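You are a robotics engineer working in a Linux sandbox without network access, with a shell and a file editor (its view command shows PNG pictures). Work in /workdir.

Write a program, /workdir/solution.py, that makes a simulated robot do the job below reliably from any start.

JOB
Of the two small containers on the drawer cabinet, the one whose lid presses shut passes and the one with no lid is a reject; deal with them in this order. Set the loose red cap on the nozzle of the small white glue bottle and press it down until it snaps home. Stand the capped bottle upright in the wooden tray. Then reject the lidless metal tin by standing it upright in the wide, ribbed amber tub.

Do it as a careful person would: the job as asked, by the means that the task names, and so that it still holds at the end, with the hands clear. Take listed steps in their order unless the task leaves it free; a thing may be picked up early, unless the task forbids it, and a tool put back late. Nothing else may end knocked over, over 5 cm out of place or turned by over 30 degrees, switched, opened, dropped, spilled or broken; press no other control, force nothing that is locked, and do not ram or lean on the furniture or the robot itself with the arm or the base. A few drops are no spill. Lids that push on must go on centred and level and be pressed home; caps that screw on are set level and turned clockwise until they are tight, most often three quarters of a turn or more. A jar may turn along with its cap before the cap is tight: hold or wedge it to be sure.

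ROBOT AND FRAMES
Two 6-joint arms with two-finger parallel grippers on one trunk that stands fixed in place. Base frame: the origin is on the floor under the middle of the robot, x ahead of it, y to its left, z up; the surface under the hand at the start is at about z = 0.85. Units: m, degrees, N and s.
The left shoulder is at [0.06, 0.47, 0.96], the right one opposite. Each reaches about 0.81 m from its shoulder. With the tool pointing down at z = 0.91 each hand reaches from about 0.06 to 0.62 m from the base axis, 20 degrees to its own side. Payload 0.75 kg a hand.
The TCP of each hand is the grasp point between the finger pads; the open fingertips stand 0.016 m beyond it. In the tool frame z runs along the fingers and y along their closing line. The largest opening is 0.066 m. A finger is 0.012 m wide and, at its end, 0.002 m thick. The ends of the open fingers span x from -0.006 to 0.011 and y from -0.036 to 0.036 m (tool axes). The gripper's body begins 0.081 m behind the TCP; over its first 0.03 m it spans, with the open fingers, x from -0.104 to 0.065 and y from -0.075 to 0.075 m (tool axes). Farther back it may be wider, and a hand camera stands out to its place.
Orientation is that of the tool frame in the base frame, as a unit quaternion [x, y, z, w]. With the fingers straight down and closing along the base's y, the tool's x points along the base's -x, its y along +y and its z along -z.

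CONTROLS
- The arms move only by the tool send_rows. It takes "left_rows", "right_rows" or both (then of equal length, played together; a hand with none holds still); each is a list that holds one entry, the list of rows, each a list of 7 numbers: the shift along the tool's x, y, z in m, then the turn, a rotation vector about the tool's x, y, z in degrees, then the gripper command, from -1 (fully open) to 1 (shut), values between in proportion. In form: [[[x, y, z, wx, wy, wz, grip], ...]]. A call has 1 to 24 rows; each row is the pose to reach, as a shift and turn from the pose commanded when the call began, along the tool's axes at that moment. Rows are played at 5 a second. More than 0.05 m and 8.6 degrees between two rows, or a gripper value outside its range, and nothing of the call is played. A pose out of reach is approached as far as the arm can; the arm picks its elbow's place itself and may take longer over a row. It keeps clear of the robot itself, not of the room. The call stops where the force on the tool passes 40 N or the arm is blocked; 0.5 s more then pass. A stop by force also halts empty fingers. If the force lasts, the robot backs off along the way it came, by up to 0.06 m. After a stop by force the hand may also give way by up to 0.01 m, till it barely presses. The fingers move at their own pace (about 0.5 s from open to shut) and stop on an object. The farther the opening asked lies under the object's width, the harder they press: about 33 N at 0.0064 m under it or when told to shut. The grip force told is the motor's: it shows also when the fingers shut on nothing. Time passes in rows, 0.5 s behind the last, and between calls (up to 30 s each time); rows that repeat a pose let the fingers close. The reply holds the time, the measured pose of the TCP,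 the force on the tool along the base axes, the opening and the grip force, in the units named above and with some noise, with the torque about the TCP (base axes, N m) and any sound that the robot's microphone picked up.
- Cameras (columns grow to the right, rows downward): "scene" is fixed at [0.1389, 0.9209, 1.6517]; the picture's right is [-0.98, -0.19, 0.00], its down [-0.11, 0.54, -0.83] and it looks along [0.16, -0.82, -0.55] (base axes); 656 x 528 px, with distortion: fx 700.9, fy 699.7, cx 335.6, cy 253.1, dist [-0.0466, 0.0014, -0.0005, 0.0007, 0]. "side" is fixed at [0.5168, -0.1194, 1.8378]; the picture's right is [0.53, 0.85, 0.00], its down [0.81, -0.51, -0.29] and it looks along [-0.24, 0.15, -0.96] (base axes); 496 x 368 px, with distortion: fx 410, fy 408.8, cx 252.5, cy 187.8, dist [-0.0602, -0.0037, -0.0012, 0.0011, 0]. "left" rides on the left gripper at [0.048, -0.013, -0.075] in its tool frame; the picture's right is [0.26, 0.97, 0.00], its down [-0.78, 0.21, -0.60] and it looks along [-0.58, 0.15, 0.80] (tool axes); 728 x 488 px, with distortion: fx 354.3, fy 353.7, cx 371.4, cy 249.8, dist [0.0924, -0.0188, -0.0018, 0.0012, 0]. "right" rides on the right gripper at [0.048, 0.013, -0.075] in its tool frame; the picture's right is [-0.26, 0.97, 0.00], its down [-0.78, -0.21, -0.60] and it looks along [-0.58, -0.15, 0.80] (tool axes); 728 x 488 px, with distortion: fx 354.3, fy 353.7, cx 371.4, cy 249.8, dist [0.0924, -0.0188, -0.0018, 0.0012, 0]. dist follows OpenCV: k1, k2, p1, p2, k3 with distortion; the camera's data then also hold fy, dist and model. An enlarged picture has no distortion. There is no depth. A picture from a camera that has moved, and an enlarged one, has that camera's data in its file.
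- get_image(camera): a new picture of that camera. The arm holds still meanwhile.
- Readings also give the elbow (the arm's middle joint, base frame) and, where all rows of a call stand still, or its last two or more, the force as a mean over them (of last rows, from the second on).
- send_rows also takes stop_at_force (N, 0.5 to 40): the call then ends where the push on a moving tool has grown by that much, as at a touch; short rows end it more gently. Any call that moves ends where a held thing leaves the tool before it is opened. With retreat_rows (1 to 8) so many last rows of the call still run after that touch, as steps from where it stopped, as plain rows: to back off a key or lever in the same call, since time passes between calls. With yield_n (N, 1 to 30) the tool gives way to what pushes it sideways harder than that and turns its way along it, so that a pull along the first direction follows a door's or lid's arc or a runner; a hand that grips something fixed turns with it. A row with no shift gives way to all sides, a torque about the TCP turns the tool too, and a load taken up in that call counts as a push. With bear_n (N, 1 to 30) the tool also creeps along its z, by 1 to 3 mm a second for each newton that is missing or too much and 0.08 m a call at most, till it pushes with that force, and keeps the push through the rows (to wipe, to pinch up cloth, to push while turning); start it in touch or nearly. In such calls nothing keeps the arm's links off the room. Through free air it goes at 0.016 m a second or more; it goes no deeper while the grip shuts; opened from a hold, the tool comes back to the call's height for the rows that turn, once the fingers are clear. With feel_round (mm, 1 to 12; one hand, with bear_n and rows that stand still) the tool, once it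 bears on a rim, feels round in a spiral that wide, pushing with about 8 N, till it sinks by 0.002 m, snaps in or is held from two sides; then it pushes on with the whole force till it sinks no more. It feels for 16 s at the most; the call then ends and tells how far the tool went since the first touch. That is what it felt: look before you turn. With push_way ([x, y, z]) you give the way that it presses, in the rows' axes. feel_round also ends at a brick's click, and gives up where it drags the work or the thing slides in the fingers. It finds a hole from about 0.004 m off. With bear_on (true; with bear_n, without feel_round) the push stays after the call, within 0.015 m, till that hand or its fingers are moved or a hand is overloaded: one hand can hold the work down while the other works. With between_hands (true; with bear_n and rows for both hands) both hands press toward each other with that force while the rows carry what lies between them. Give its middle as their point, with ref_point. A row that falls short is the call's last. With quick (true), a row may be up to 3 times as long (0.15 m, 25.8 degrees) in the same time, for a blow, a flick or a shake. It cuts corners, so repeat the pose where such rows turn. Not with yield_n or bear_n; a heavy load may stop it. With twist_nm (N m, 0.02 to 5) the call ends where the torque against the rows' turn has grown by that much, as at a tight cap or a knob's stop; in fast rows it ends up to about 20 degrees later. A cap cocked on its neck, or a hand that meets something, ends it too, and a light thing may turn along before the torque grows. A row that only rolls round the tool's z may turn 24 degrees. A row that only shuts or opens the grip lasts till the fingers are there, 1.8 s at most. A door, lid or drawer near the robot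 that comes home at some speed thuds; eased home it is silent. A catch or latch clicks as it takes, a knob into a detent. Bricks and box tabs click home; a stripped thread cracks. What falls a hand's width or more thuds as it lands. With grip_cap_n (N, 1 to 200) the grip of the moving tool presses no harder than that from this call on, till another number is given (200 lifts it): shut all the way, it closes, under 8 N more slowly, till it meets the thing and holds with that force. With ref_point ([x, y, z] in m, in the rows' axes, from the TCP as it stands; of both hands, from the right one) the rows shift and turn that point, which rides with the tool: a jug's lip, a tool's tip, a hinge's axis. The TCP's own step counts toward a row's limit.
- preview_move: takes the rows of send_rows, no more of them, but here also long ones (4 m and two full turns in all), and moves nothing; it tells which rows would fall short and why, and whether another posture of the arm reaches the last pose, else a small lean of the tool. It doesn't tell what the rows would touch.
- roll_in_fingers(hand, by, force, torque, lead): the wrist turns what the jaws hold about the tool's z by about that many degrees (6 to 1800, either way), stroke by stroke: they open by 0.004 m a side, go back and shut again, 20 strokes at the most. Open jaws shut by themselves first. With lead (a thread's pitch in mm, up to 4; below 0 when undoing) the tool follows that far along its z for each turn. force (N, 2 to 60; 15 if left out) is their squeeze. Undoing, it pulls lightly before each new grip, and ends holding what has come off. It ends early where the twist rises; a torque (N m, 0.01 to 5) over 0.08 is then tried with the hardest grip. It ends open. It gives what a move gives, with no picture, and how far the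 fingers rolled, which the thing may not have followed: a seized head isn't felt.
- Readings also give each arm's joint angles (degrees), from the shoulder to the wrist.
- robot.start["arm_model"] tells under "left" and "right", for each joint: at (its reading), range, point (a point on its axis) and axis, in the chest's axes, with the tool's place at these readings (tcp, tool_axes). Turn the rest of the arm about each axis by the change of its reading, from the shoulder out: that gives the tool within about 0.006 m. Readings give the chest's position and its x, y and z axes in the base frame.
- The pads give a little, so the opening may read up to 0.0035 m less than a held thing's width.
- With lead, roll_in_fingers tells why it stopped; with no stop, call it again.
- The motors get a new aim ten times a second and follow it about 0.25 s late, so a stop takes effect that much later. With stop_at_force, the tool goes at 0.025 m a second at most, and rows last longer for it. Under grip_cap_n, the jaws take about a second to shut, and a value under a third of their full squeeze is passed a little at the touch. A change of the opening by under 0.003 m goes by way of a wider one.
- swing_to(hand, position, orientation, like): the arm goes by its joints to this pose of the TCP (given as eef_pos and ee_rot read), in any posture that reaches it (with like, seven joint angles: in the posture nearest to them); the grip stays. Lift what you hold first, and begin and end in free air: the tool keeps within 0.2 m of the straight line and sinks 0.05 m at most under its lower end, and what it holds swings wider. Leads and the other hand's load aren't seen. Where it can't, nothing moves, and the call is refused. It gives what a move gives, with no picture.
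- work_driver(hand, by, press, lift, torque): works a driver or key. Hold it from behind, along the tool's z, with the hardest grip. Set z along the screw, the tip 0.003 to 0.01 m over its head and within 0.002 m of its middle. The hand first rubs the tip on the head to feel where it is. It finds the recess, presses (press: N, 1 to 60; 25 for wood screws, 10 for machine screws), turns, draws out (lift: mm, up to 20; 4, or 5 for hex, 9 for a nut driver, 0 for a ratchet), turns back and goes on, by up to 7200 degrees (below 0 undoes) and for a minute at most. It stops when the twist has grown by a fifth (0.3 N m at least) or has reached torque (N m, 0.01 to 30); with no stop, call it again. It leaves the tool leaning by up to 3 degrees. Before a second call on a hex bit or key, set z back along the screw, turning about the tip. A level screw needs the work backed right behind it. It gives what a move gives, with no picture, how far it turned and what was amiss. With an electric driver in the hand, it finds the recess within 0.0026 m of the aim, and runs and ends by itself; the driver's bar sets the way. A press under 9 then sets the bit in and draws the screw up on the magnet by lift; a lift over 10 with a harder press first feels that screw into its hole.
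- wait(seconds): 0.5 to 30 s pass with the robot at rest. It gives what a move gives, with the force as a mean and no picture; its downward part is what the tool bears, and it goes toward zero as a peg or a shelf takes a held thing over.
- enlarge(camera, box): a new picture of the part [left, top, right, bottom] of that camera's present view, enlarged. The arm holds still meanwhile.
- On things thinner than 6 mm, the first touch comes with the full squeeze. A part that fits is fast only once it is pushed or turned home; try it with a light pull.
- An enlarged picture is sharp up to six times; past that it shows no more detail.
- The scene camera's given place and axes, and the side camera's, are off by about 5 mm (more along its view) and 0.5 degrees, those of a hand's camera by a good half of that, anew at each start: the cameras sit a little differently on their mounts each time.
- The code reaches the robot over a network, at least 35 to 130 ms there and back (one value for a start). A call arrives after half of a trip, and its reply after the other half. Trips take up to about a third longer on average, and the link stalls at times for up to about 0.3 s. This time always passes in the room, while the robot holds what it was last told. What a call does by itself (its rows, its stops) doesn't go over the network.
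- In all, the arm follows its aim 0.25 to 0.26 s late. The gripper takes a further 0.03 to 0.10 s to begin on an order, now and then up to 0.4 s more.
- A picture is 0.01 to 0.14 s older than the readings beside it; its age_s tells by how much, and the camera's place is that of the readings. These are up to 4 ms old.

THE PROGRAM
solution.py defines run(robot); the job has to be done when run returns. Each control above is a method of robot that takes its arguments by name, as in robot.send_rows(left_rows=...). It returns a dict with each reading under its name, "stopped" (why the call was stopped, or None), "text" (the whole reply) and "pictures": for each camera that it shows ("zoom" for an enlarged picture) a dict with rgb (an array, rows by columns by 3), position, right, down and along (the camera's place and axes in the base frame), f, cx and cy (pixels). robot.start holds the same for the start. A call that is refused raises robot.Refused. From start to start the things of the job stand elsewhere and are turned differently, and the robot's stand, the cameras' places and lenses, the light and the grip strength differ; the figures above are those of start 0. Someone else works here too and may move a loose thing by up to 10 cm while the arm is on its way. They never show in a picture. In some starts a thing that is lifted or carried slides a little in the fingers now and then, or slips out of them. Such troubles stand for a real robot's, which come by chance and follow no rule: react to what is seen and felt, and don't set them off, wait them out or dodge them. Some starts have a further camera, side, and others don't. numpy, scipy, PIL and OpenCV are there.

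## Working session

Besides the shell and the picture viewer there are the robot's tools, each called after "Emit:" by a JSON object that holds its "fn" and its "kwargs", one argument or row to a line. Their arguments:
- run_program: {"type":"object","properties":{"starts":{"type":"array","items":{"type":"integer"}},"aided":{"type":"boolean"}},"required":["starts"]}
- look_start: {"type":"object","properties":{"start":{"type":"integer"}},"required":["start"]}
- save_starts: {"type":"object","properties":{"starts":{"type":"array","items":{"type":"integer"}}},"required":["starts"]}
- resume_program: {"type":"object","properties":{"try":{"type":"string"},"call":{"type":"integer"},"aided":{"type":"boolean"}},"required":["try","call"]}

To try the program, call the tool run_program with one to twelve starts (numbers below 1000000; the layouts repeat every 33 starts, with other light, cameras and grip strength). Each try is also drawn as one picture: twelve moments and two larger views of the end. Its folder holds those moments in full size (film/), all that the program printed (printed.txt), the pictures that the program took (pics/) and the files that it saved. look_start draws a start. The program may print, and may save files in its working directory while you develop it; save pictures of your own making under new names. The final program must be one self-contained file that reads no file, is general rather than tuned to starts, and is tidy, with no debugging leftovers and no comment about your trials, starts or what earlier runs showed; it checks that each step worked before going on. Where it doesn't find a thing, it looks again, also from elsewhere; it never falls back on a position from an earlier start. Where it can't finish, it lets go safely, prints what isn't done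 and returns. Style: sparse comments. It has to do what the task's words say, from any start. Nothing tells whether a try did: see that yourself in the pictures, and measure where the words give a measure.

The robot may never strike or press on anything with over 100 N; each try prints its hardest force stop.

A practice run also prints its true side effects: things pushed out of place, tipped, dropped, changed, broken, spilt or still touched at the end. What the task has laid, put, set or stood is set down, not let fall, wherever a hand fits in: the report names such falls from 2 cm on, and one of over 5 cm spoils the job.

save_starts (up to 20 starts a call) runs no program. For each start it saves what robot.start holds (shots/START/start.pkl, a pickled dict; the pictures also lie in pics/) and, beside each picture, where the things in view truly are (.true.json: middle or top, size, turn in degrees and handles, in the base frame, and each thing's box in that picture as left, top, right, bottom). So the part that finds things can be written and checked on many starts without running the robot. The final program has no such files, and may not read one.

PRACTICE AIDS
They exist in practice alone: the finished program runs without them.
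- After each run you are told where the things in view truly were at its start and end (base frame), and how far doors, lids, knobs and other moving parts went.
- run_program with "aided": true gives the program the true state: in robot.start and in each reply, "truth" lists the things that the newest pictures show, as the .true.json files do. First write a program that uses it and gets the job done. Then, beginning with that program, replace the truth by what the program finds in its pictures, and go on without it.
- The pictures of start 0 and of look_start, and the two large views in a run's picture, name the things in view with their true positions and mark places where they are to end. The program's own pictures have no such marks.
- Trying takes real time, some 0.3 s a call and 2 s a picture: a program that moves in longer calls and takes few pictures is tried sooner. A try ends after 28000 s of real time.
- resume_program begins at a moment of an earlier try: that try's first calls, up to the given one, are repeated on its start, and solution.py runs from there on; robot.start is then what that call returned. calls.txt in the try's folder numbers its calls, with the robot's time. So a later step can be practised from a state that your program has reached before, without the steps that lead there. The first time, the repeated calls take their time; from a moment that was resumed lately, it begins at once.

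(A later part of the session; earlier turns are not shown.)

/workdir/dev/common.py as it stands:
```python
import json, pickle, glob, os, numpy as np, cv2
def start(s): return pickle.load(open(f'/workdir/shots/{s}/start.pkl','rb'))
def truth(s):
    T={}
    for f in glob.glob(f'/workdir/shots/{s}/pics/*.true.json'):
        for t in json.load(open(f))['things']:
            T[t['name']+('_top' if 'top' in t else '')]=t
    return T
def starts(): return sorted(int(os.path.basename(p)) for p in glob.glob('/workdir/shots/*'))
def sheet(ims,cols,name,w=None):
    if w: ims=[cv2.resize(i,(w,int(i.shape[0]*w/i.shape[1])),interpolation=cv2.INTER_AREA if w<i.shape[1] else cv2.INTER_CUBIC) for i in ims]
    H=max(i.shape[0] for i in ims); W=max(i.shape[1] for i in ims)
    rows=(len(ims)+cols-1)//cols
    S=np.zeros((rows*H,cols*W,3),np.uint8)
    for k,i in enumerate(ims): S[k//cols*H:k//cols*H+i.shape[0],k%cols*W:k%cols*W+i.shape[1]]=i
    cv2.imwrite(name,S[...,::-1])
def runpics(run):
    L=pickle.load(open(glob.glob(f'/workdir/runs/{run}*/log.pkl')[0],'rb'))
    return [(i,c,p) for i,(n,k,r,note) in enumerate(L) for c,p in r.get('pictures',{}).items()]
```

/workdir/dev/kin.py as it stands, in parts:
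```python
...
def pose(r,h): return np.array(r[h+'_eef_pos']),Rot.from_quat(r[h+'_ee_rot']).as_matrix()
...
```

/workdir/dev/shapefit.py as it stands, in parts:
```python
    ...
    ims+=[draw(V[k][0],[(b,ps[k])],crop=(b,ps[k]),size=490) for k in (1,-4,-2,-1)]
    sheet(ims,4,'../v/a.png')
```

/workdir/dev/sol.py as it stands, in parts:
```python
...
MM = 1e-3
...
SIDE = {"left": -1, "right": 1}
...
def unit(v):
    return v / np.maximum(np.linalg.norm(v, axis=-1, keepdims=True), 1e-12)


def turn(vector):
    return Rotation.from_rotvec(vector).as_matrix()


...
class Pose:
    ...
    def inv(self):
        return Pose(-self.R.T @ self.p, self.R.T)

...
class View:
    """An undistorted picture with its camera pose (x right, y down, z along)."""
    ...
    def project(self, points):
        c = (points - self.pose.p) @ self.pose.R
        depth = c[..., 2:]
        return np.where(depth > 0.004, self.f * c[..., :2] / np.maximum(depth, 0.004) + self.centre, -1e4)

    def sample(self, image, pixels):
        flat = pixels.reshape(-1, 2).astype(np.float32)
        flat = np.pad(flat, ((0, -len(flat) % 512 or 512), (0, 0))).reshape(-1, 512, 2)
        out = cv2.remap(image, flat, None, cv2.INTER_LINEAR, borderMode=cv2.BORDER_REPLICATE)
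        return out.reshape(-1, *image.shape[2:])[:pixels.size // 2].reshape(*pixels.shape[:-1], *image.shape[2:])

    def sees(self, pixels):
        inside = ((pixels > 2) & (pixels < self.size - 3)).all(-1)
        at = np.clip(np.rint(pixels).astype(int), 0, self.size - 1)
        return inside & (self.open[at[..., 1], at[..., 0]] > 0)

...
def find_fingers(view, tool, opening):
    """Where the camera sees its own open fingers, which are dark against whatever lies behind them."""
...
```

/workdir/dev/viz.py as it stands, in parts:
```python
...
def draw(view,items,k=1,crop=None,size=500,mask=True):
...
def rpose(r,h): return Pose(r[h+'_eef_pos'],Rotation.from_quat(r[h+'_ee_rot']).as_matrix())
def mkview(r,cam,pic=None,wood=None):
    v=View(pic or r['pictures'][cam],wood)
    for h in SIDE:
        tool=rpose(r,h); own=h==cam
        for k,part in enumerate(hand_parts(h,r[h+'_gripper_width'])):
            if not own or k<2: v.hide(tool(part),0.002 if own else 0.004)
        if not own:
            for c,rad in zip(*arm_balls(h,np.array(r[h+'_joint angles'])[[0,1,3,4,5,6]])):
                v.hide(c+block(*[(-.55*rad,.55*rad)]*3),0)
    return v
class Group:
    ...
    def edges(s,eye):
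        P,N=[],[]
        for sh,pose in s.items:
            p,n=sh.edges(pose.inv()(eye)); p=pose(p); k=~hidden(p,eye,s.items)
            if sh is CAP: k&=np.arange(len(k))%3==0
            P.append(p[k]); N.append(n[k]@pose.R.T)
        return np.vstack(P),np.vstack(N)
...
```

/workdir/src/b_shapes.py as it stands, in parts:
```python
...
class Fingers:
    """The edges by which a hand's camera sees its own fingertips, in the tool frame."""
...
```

View /workdir/v/a.png

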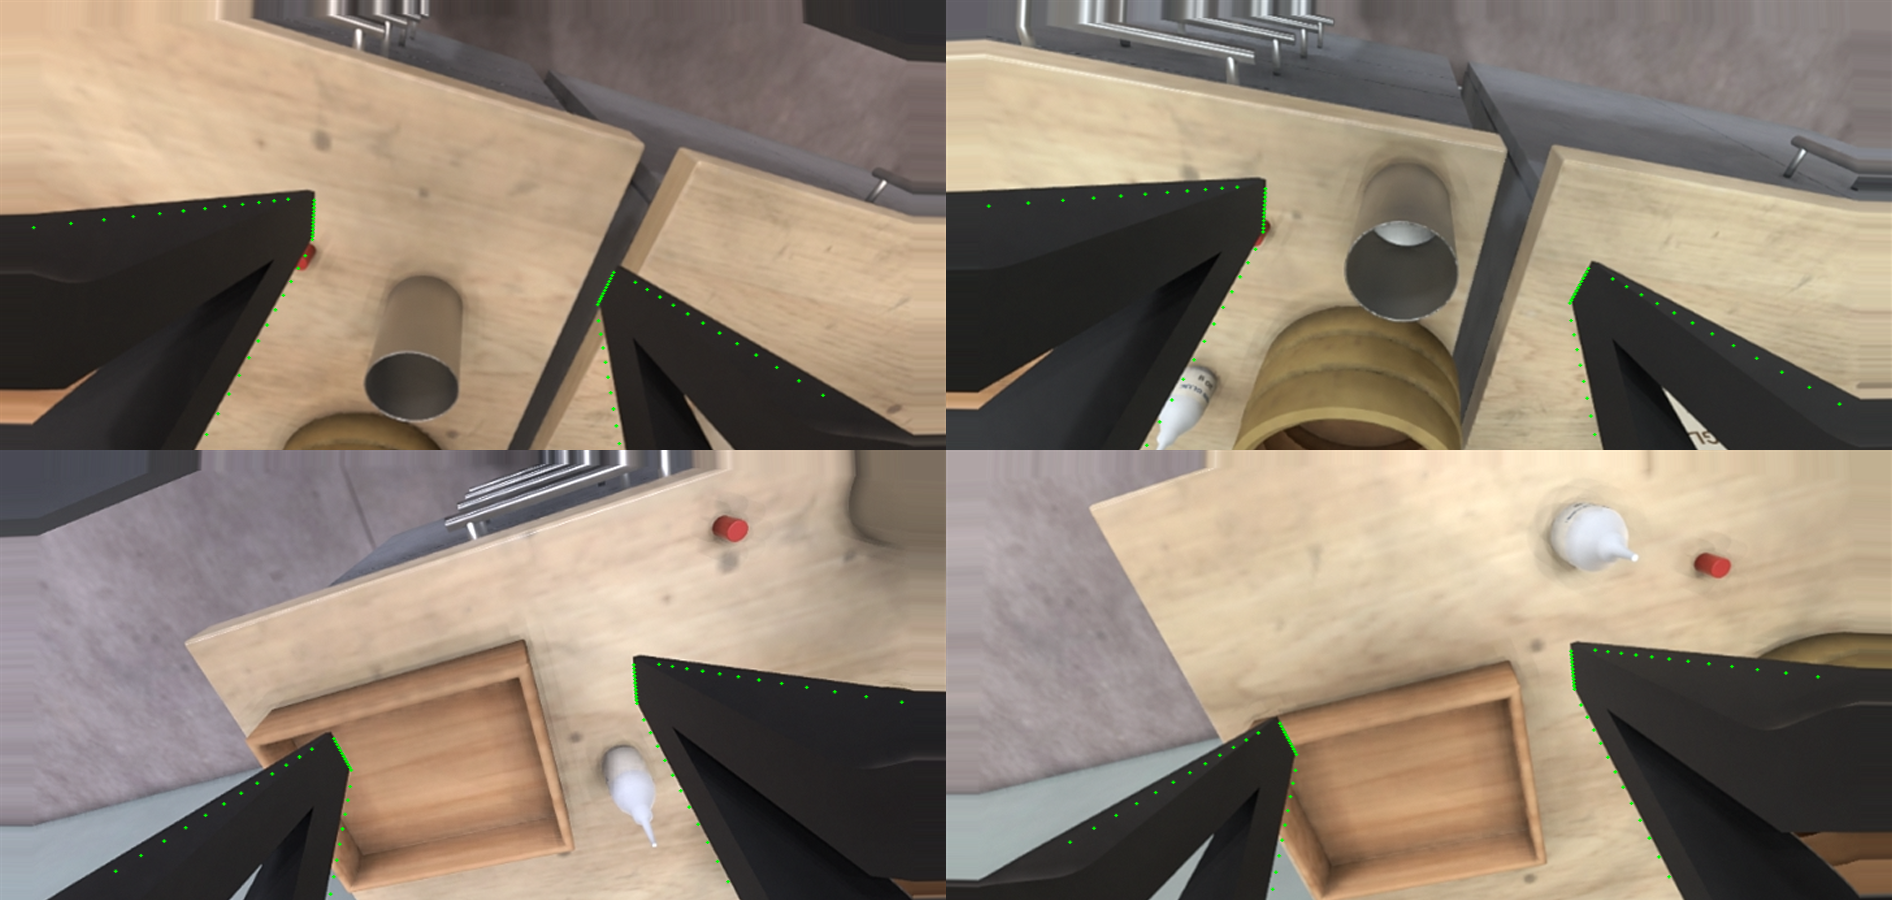

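```bash
cd /workdir/dev; cat > t_fing.py <<'E'
from viz import *
from scipy.optimize import least_squares
from scipy.sparse import lil_matrix
V=[]
for s in starts():
    d=start(s)
    for h in SIDE:
        v=View(d['pictures'][h]); V.append((v,rpose(d,h),d[h+'_gripper_width'],h,s))
def corners(t): return np.array([[-3.5-t[0]-45*t[1],45*t[2],-29],[-3.5-t[0],0,16],[8.5+t[0],0,16],[8.5+t[0]+t[6],t[3],16],[8.5+t[0]+t[6]+45*t[4],t[3]+45*t[5],-29]])*MM
th0=th=np.array([0,.31,.1,1.2,.31,.42,0]); Fingers.CORNERS=corners(th)
poses=[find_fingers(v,tool,w).pose for v,tool,w,h,s in V]; x=np.r_[th,np.concatenate([np.r_[(p.p-V[i][1].p)*1e3,0,0,0] for i,p in enumerate(poses)])]
def posef(x,i): d=x[7+6*i:13+6*i]; return Pose(V[i][1].p+d[:3]*MM,turn(np.radians(d[3:]))@V[i][1].R)
for it,reach in enumerate((25,12,5,3)):
    Fingers.CORNERS=corners(x[:7]); M=[]
    for i,(v,tool,w,h,s) in enumerate(V):
        p=posef(x,i); P,N=Fingers(w).edges(p.inv()(v.pose.p)); m=unit((N@p.R.T@v.pose.R)[:,:2]); px=v.project(p(P))
        t=np.arange(-reach,reach+.1,.25); g=v.sample(cv2.GaussianBlur(v.rgb[...,1].astype(np.float32),(0,0),.7),px[:,None]+t[None,:,None]*m[:,None]); dg=g[:,4:]-g[:,:-4]
        j=dg.argmax(1); k=v.sees(px)&(dg.max(1)>18)&(g[np.arange(len(j)),np.maximum(j-12,0)]<65)
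        M.append((px+m*t[2:-2][j][:,None],m,k))
    def res(x,parts=False):
        Fingers.CORNERS=corners(x[:7]); r=[]
        for i,((v,tool,w,h,s),(q,m,k)) in enumerate(zip(V,M)):
            d=x[7+6*i:13+6*i]; r.append(np.r_[((v.project(posef(x,i)(Fingers(w).points))-q)*m).sum(1)[k],d[:3]/3,d[3:]/.25])
        return r if parts else np.concatenate(r+[(x[:7]-th0)/[1,.1,.1,1,.1,.2,.3]])
    r=res(x,True); S=lil_matrix((sum(map(len,r))+7,len(x)),dtype=int); S[:,:7]=1; o=0
    for i,a in enumerate(r): S[o:o+len(a),7+6*i:13+6*i]=1; o+=len(a)
    x=least_squares(res,x,loss='soft_l1',f_scale=.7,jac_sparsity=S,x_scale='jac',max_nfev=40).x; print(x[:7],np.median(np.abs(res(x))))
print(corners(x[:7])*1e3); Fingers.CORNERS=corners(x[:7])
O=np.array([V[i][1].R.T@x[7+6*i:10+6*i] for i in range(len(V))]); print(O[::2].mean(0),O[1::2].mean(0),O.std(0),np.abs(O).max(0),x[7:].reshape(-1,6)[:,3:].std(0))
F=[find_fingers(v,tool,w) for v,tool,w,h,s in V]; print(np.array([f.support for f in F]),np.abs([f.pose.p-posef(x,i).p for i,f in enumerate(F)]).max(0)*1e3)
sheet([draw(V[k][0],[(Fingers(V[k][2]),F[k].pose)],k=1.3,mask=False)[50:450] for k in np.argsort([f.support for f in F])[[0,30]]],2,'../v/a.png')
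E
time python3 t_fing.py
```

```text
[-0.88  0.34  0.09  2.22  0.19  0.44 -0.14] 0.20693287762046095
[-1.06  0.35  0.09  2.29  0.2   0.43 -0.02] 0.18186592347877095
[-1.08  0.35  0.1   2.38  0.2   0.42  0.01] 0.19713428132092928
[-1.1   0.35  0.1   2.43  0.2   0.42  0.  ] 0.21886590621291765
[[-18.19   4.28 -29.  ]
 [ -2.4    0.    16.  ]
 [  7.4    0.    16.  ]
 [  7.41   2.43  16.  ]
 [ 16.62  21.43 -29.  ]]
[-0.39 -0.95  0.59] [ 1.26  0.78 -0.81] [2.64 2.3  4.04] [ 5.41  6.3  13.56] [0.17 0.13 0.34]
[1.   1.   1.   1.   1.   1.   1.   1.   1.   1.   0.83 1.   1.   1.   0.83 1.   0.99 1.   1.   1.   1.   1.   1.   1.   0.99 1.   1.   1.   0.99 1.   1.   1.   1.   1.   1.   1.   1.   1.   0.99
 1.   1.   1.   1.   1.   1.   1.  ] [ 3.44  1.94 10.17]
real	0m55.830s
user	0m53.880s
sys	0m3.056s
```

View /workdir/v/a.png

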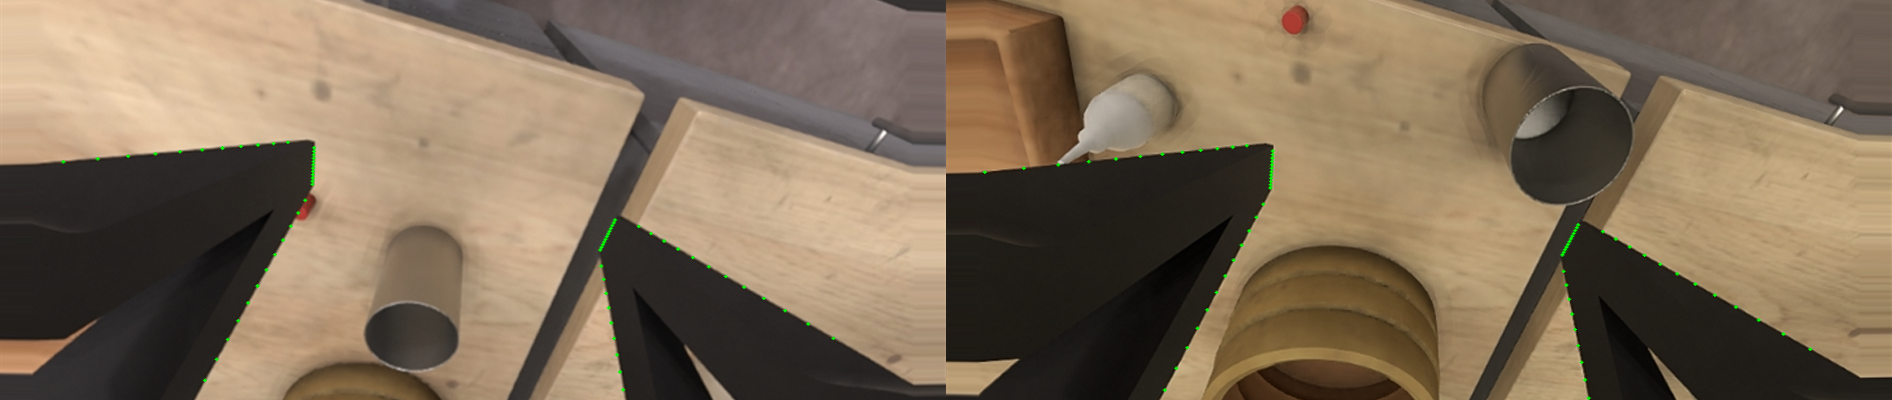

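```bash
cd /workdir; ls -la . src dev runs; cat src/a_geom.py
```

```text
.:
total 44
drwxr-xr-x  9 agent agent 4096 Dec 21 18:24 .
drwxr-xr-x 22 root  root  4096 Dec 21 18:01 ..
drwxr-xr-x  3 agent agent 4096 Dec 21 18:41 dev
drwxr-xr-x  2 agent agent 4096 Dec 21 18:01 pics
drwxr-xr-x  7 agent agent 4096 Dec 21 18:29 runs
drwxr-xr-x 25 agent agent 4096 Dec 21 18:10 shots
-rw-r--r--  1 agent agent 1498 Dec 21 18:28 solution.py
drwxr-xr-x  2 agent agent 4096 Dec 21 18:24 src
drwxr-xr-x  3 agent agent 4096 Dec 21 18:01 start0
drwxr-xr-x  2 agent agent 4096 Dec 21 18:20 v

dev:
total 99060
drwxr-xr-x 3 agent agent      4096 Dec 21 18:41 .
drwxr-xr-x 9 agent agent      4096 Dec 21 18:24 ..
-rw-r--r-- 1 agent agent 101336617 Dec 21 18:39 D.pkl
drwxr-xr-x 2 agent agent      4096 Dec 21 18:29 __pycache__
-rw-r--r-- 1 agent agent        45 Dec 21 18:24 build.sh
-rw-r--r-- 1 agent agent      1768 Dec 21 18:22 col.py
-rw-r--r-- 1 agent agent      1061 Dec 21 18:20 common.py
-rw-r--r-- 1 agent agent       716 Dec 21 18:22 fing.py
-rw-r--r-- 1 agent agent      3676 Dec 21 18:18 kin.py
-rw-r--r-- 1 agent agent      1566 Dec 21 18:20 meas.py
-rw-r--r-- 1 agent agent      4925 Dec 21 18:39 shapefit.py
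-rw-r--r-- 1 agent agent     25330 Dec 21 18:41 sol.py
-rw-r--r-- 1 agent agent       900 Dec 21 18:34 t_cam.py
-rw-r--r-- 1 agent agent      2442 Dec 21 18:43 t_fing.py
-rw-r--r-- 1 agent agent      1115 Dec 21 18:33 t_hand.py
-rw-r--r-- 1 agent agent       681 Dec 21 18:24 t_search.py
-rw-r--r-- 1 agent agent       373 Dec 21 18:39 t_z.py
-rw-r--r-- 1 agent agent      2771 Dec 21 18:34 viz.py

runs:
total 28
drwxr-xr-x 7 agent agent 4096 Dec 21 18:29 .
drwxr-xr-x 9 agent agent 4096 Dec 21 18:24 ..
drwxr-xr-x 4 agent agent 4096 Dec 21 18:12 003_start0
drwxr-xr-x 4 agent agent 4096 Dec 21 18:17 004_start0
drwxr-xr-x 4 agent agent 4096 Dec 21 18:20 005_start11
drwxr-xr-x 4 agent agent 4096 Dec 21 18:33 006_start1
drwxr-xr-x 4 agent agent 4096 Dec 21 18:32 006_start15

src:
total 44
drwxr-xr-x 2 agent agent 4096 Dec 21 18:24 .
drwxr-xr-x 9 agent agent 4096 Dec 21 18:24 ..
-rw-r--r-- 1 agent agent 5810 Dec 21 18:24 a_geom.py
-rw-r--r-- 1 agent agent 5623 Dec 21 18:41 b_shapes.py
-rw-r--r-- 1 agent agent 8864 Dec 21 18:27 c_view.py
-rw-r--r-- 1 agent agent 5033 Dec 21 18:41 d_search.py
"""Cap the glue bottle, stand it in the tray, then stand the open tin in the tub."""
import cv2
import numpy as np
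from scipy.ndimage import maximum_filter
from scipy.spatial.transform import Rotation

MM = 1e-3
TABLE = 0.85
UP = np.array([0.0, 0.0, 1.0])
SIDE = {"left": -1, "right": 1}


class Trouble(Exception):
    """A step cannot be finished."""


# ---------------------------------------------------------------- geometry

def unit(v):
    return v / np.maximum(np.linalg.norm(v, axis=-1, keepdims=True), 1e-12)


def turn(vector):
    return Rotation.from_rotvec(vector).as_matrix()


def rotvec(R):
    return Rotation.from_matrix(R).as_rotvec()


def rot_y(a):
    c, s = np.cos(a), np.sin(a)
    return np.array([[c, 0, s], [0, 1, 0], [-s, 0, c]])


def rot_z(a):
    c, s = np.cos(a), np.sin(a)
    return np.array([[c, -s, 0], [s, c, 0], [0, 0, 1]])


def angle(a, b):
    return np.degrees(np.arccos(np.clip(unit(a) @ unit(b), -1, 1)))


def align(a, b):
    """The smallest rotation that takes direction a to direction b."""
    return turn(unit(np.cross(a, b)) * np.radians(angle(a, b)))


def pointing(yaw, tilt):
    """Tool axes with a level closing line, leaning from straight down toward yaw (degrees)."""
    return rot_z(np.radians(yaw)) @ rot_y(np.radians(180 - tilt))


class Pose:
    def __init__(self, p, R=None):
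        self.p = np.array(p, float)
        self.R = np.eye(3) if R is None else R

    def __mul__(self, other):
        return Pose(self.p + self.R @ other.p, self.R @ other.R)

    def __call__(self, points):
        return self.p + np.asarray(points, float) @ self.R.T

    def inv(self):
        return Pose(-self.R.T @ self.p, self.R.T)

    def shifted(self, shift):
        return Pose(self.p + shift, self.R)

    def turned(self, R, about):
        return Pose(about + R @ (self.p - about), R @ self.R)

    def toward(self, other, t):
        return Pose(self.p + t * (other.p - self.p), turn(t * rotvec(other.R @ self.R.T)) @ self.R)

    def gap(self, other):
        return np.linalg.norm(other.p - self.p), np.degrees(np.linalg.norm(rotvec(other.R @ self.R.T)))

    @property
    def axis(self):
        return self.R[:, 2]


# ---------------------------------------------------------------- the robot's shape

UPPER_ARM, FOREARM, WRIST_TO_TCP = np.array([0.05955, 0, 0.3]), 0.3, 0.1997
JOINT_LOW = np.array([-170, -95, 6, -170, -100, -170])
JOINT_HIGH = np.array([170, 68, 170, 170, 120, 170])
FULL_OPEN = 0.066


def shoulder(hand):
    return np.array([0.06, -0.47 * SIDE[hand], 0.96])


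def forward(hand, joints):
    """Tool pose, elbow and wrist for six joint angles."""
    q, s = np.radians(joints), SIDE[hand]
    R = rot_z(s * q[0]) @ rot_y(q[1])
    elbow = shoulder(hand) + R @ UPPER_ARM
    R = R @ rot_y(q[2])
    wrist = elbow + FOREARM * R[:, 2]
    R = R @ rot_z(s * q[3]) @ rot_y(q[4]) @ rot_z(s * q[5])
    return Pose(wrist + WRIST_TO_TCP * R[:, 2], R), elbow, wrist


def inverse(hand, tool, near=None):
    """Elbow-up joint angles for a tool pose, or None beyond reach."""
    s, upper = SIDE[hand], np.linalg.norm(UPPER_ARM)
    w = tool.p - WRIST_TO_TCP * tool.axis - shoulder(hand)
    d = np.linalg.norm(w)
    if not 0.1 < d < upper + FOREARM - 1e-4:
        return None
    waist, line = np.arctan2(w[1], w[0]), np.arctan2(np.hypot(w[0], w[1]), w[2])
    lift = line - np.arccos((upper ** 2 + d * d - FOREARM ** 2) / (2 * upper * d))
    lift -= np.arctan2(UPPER_ARM[0], UPPER_ARM[2])
    fore = line + np.arccos((FOREARM ** 2 + d * d - upper ** 2) / (2 * FOREARM * d))
    M = (rot_z(waist) @ rot_y(fore)).T @ tool.R
    options = [np.degrees([s * waist, lift, fore - lift, s * np.arctan2(k * M[1, 2], k * M[0, 2]),
                           k * np.arccos(np.clip(M[2, 2], -1, 1)), s * np.arctan2(k * M[2, 1], -k * M[2, 0])])
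               for k in (1, -1)]
    return options[0] if near is None else min(options, key=lambda q: np.abs(q - near).sum())


def block(x, y, z):
    return np.array([[a, b, c] for a in x for b in y for c in z], float)


def hand_parts(hand, opening):
    """Eight corners for each convex part of the hand, fingers first, in the tool frame."""
    half, eye = opening / MM / 2, 13 * SIDE[hand]
    parts = []
    for s in (-1, 1):
        tip = block((-3.5, 8.5), (s * half, s * (half + 2)), (16,))
        root = block((-25, 30), (s * (half + 4), s * (half + 27)), (-50,))
        parts.append(np.stack([tip, root], 1).reshape(8, 3))
    parts += [block((-27, 32), (s * (half + 5), s * (half + 28)), (-50, -75)) for s in (-1, 1)]
    parts += [block((-20, 30), (-77, 77), (-75, -105)), block((25, 67), (eye - 11, eye + 11), (-74, -98)),
              block((-36, 28), (-27, 27), (-105, -140)), block((-32, 32), (-32, 32), (-140, -230)),
              block((-113, -36), (-27, 27), (-106, -148))]
    return np.array(parts) * MM


def hand_points(hand, opening):
    """Points that cover the hand's surface."""
    points = []
    for k, part in enumerate(hand_parts(hand, opening)):
        c = part.reshape(2, 2, 2, 3)
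        spans = [np.ptp(c, axis=i).max() for i in range(3)]
        t = [np.linspace(0, 1, int(span / (0.009 if k < 2 else 0.016)) + 2) for span in spans]
        w = [np.c_[1 - u, u] for u in t]
        grid = np.einsum("ai,bj,ck,ijkx->abcx", *w, c)
        skin = np.ones(grid.shape[:3], bool)
        skin[1:-1, 1:-1, 1:-1] = False
        points.append(grid[skin])
    return np.vstack(points)


def arm_balls(hand, joints):
    """Centres and radii of balls that cover the arm up to the wrist."""
    _, elbow, wrist = forward(hand, joints)
    t = np.linspace(0, 1, 11)[:, None]
    centres = np.vstack([shoulder(hand) + t * (elbow - shoulder(hand)), elbow + t * (wrist - elbow)])
    return centres, np.r_[np.full(9, 0.05), np.full(4, 0.07), np.full(9, 0.045)]
```

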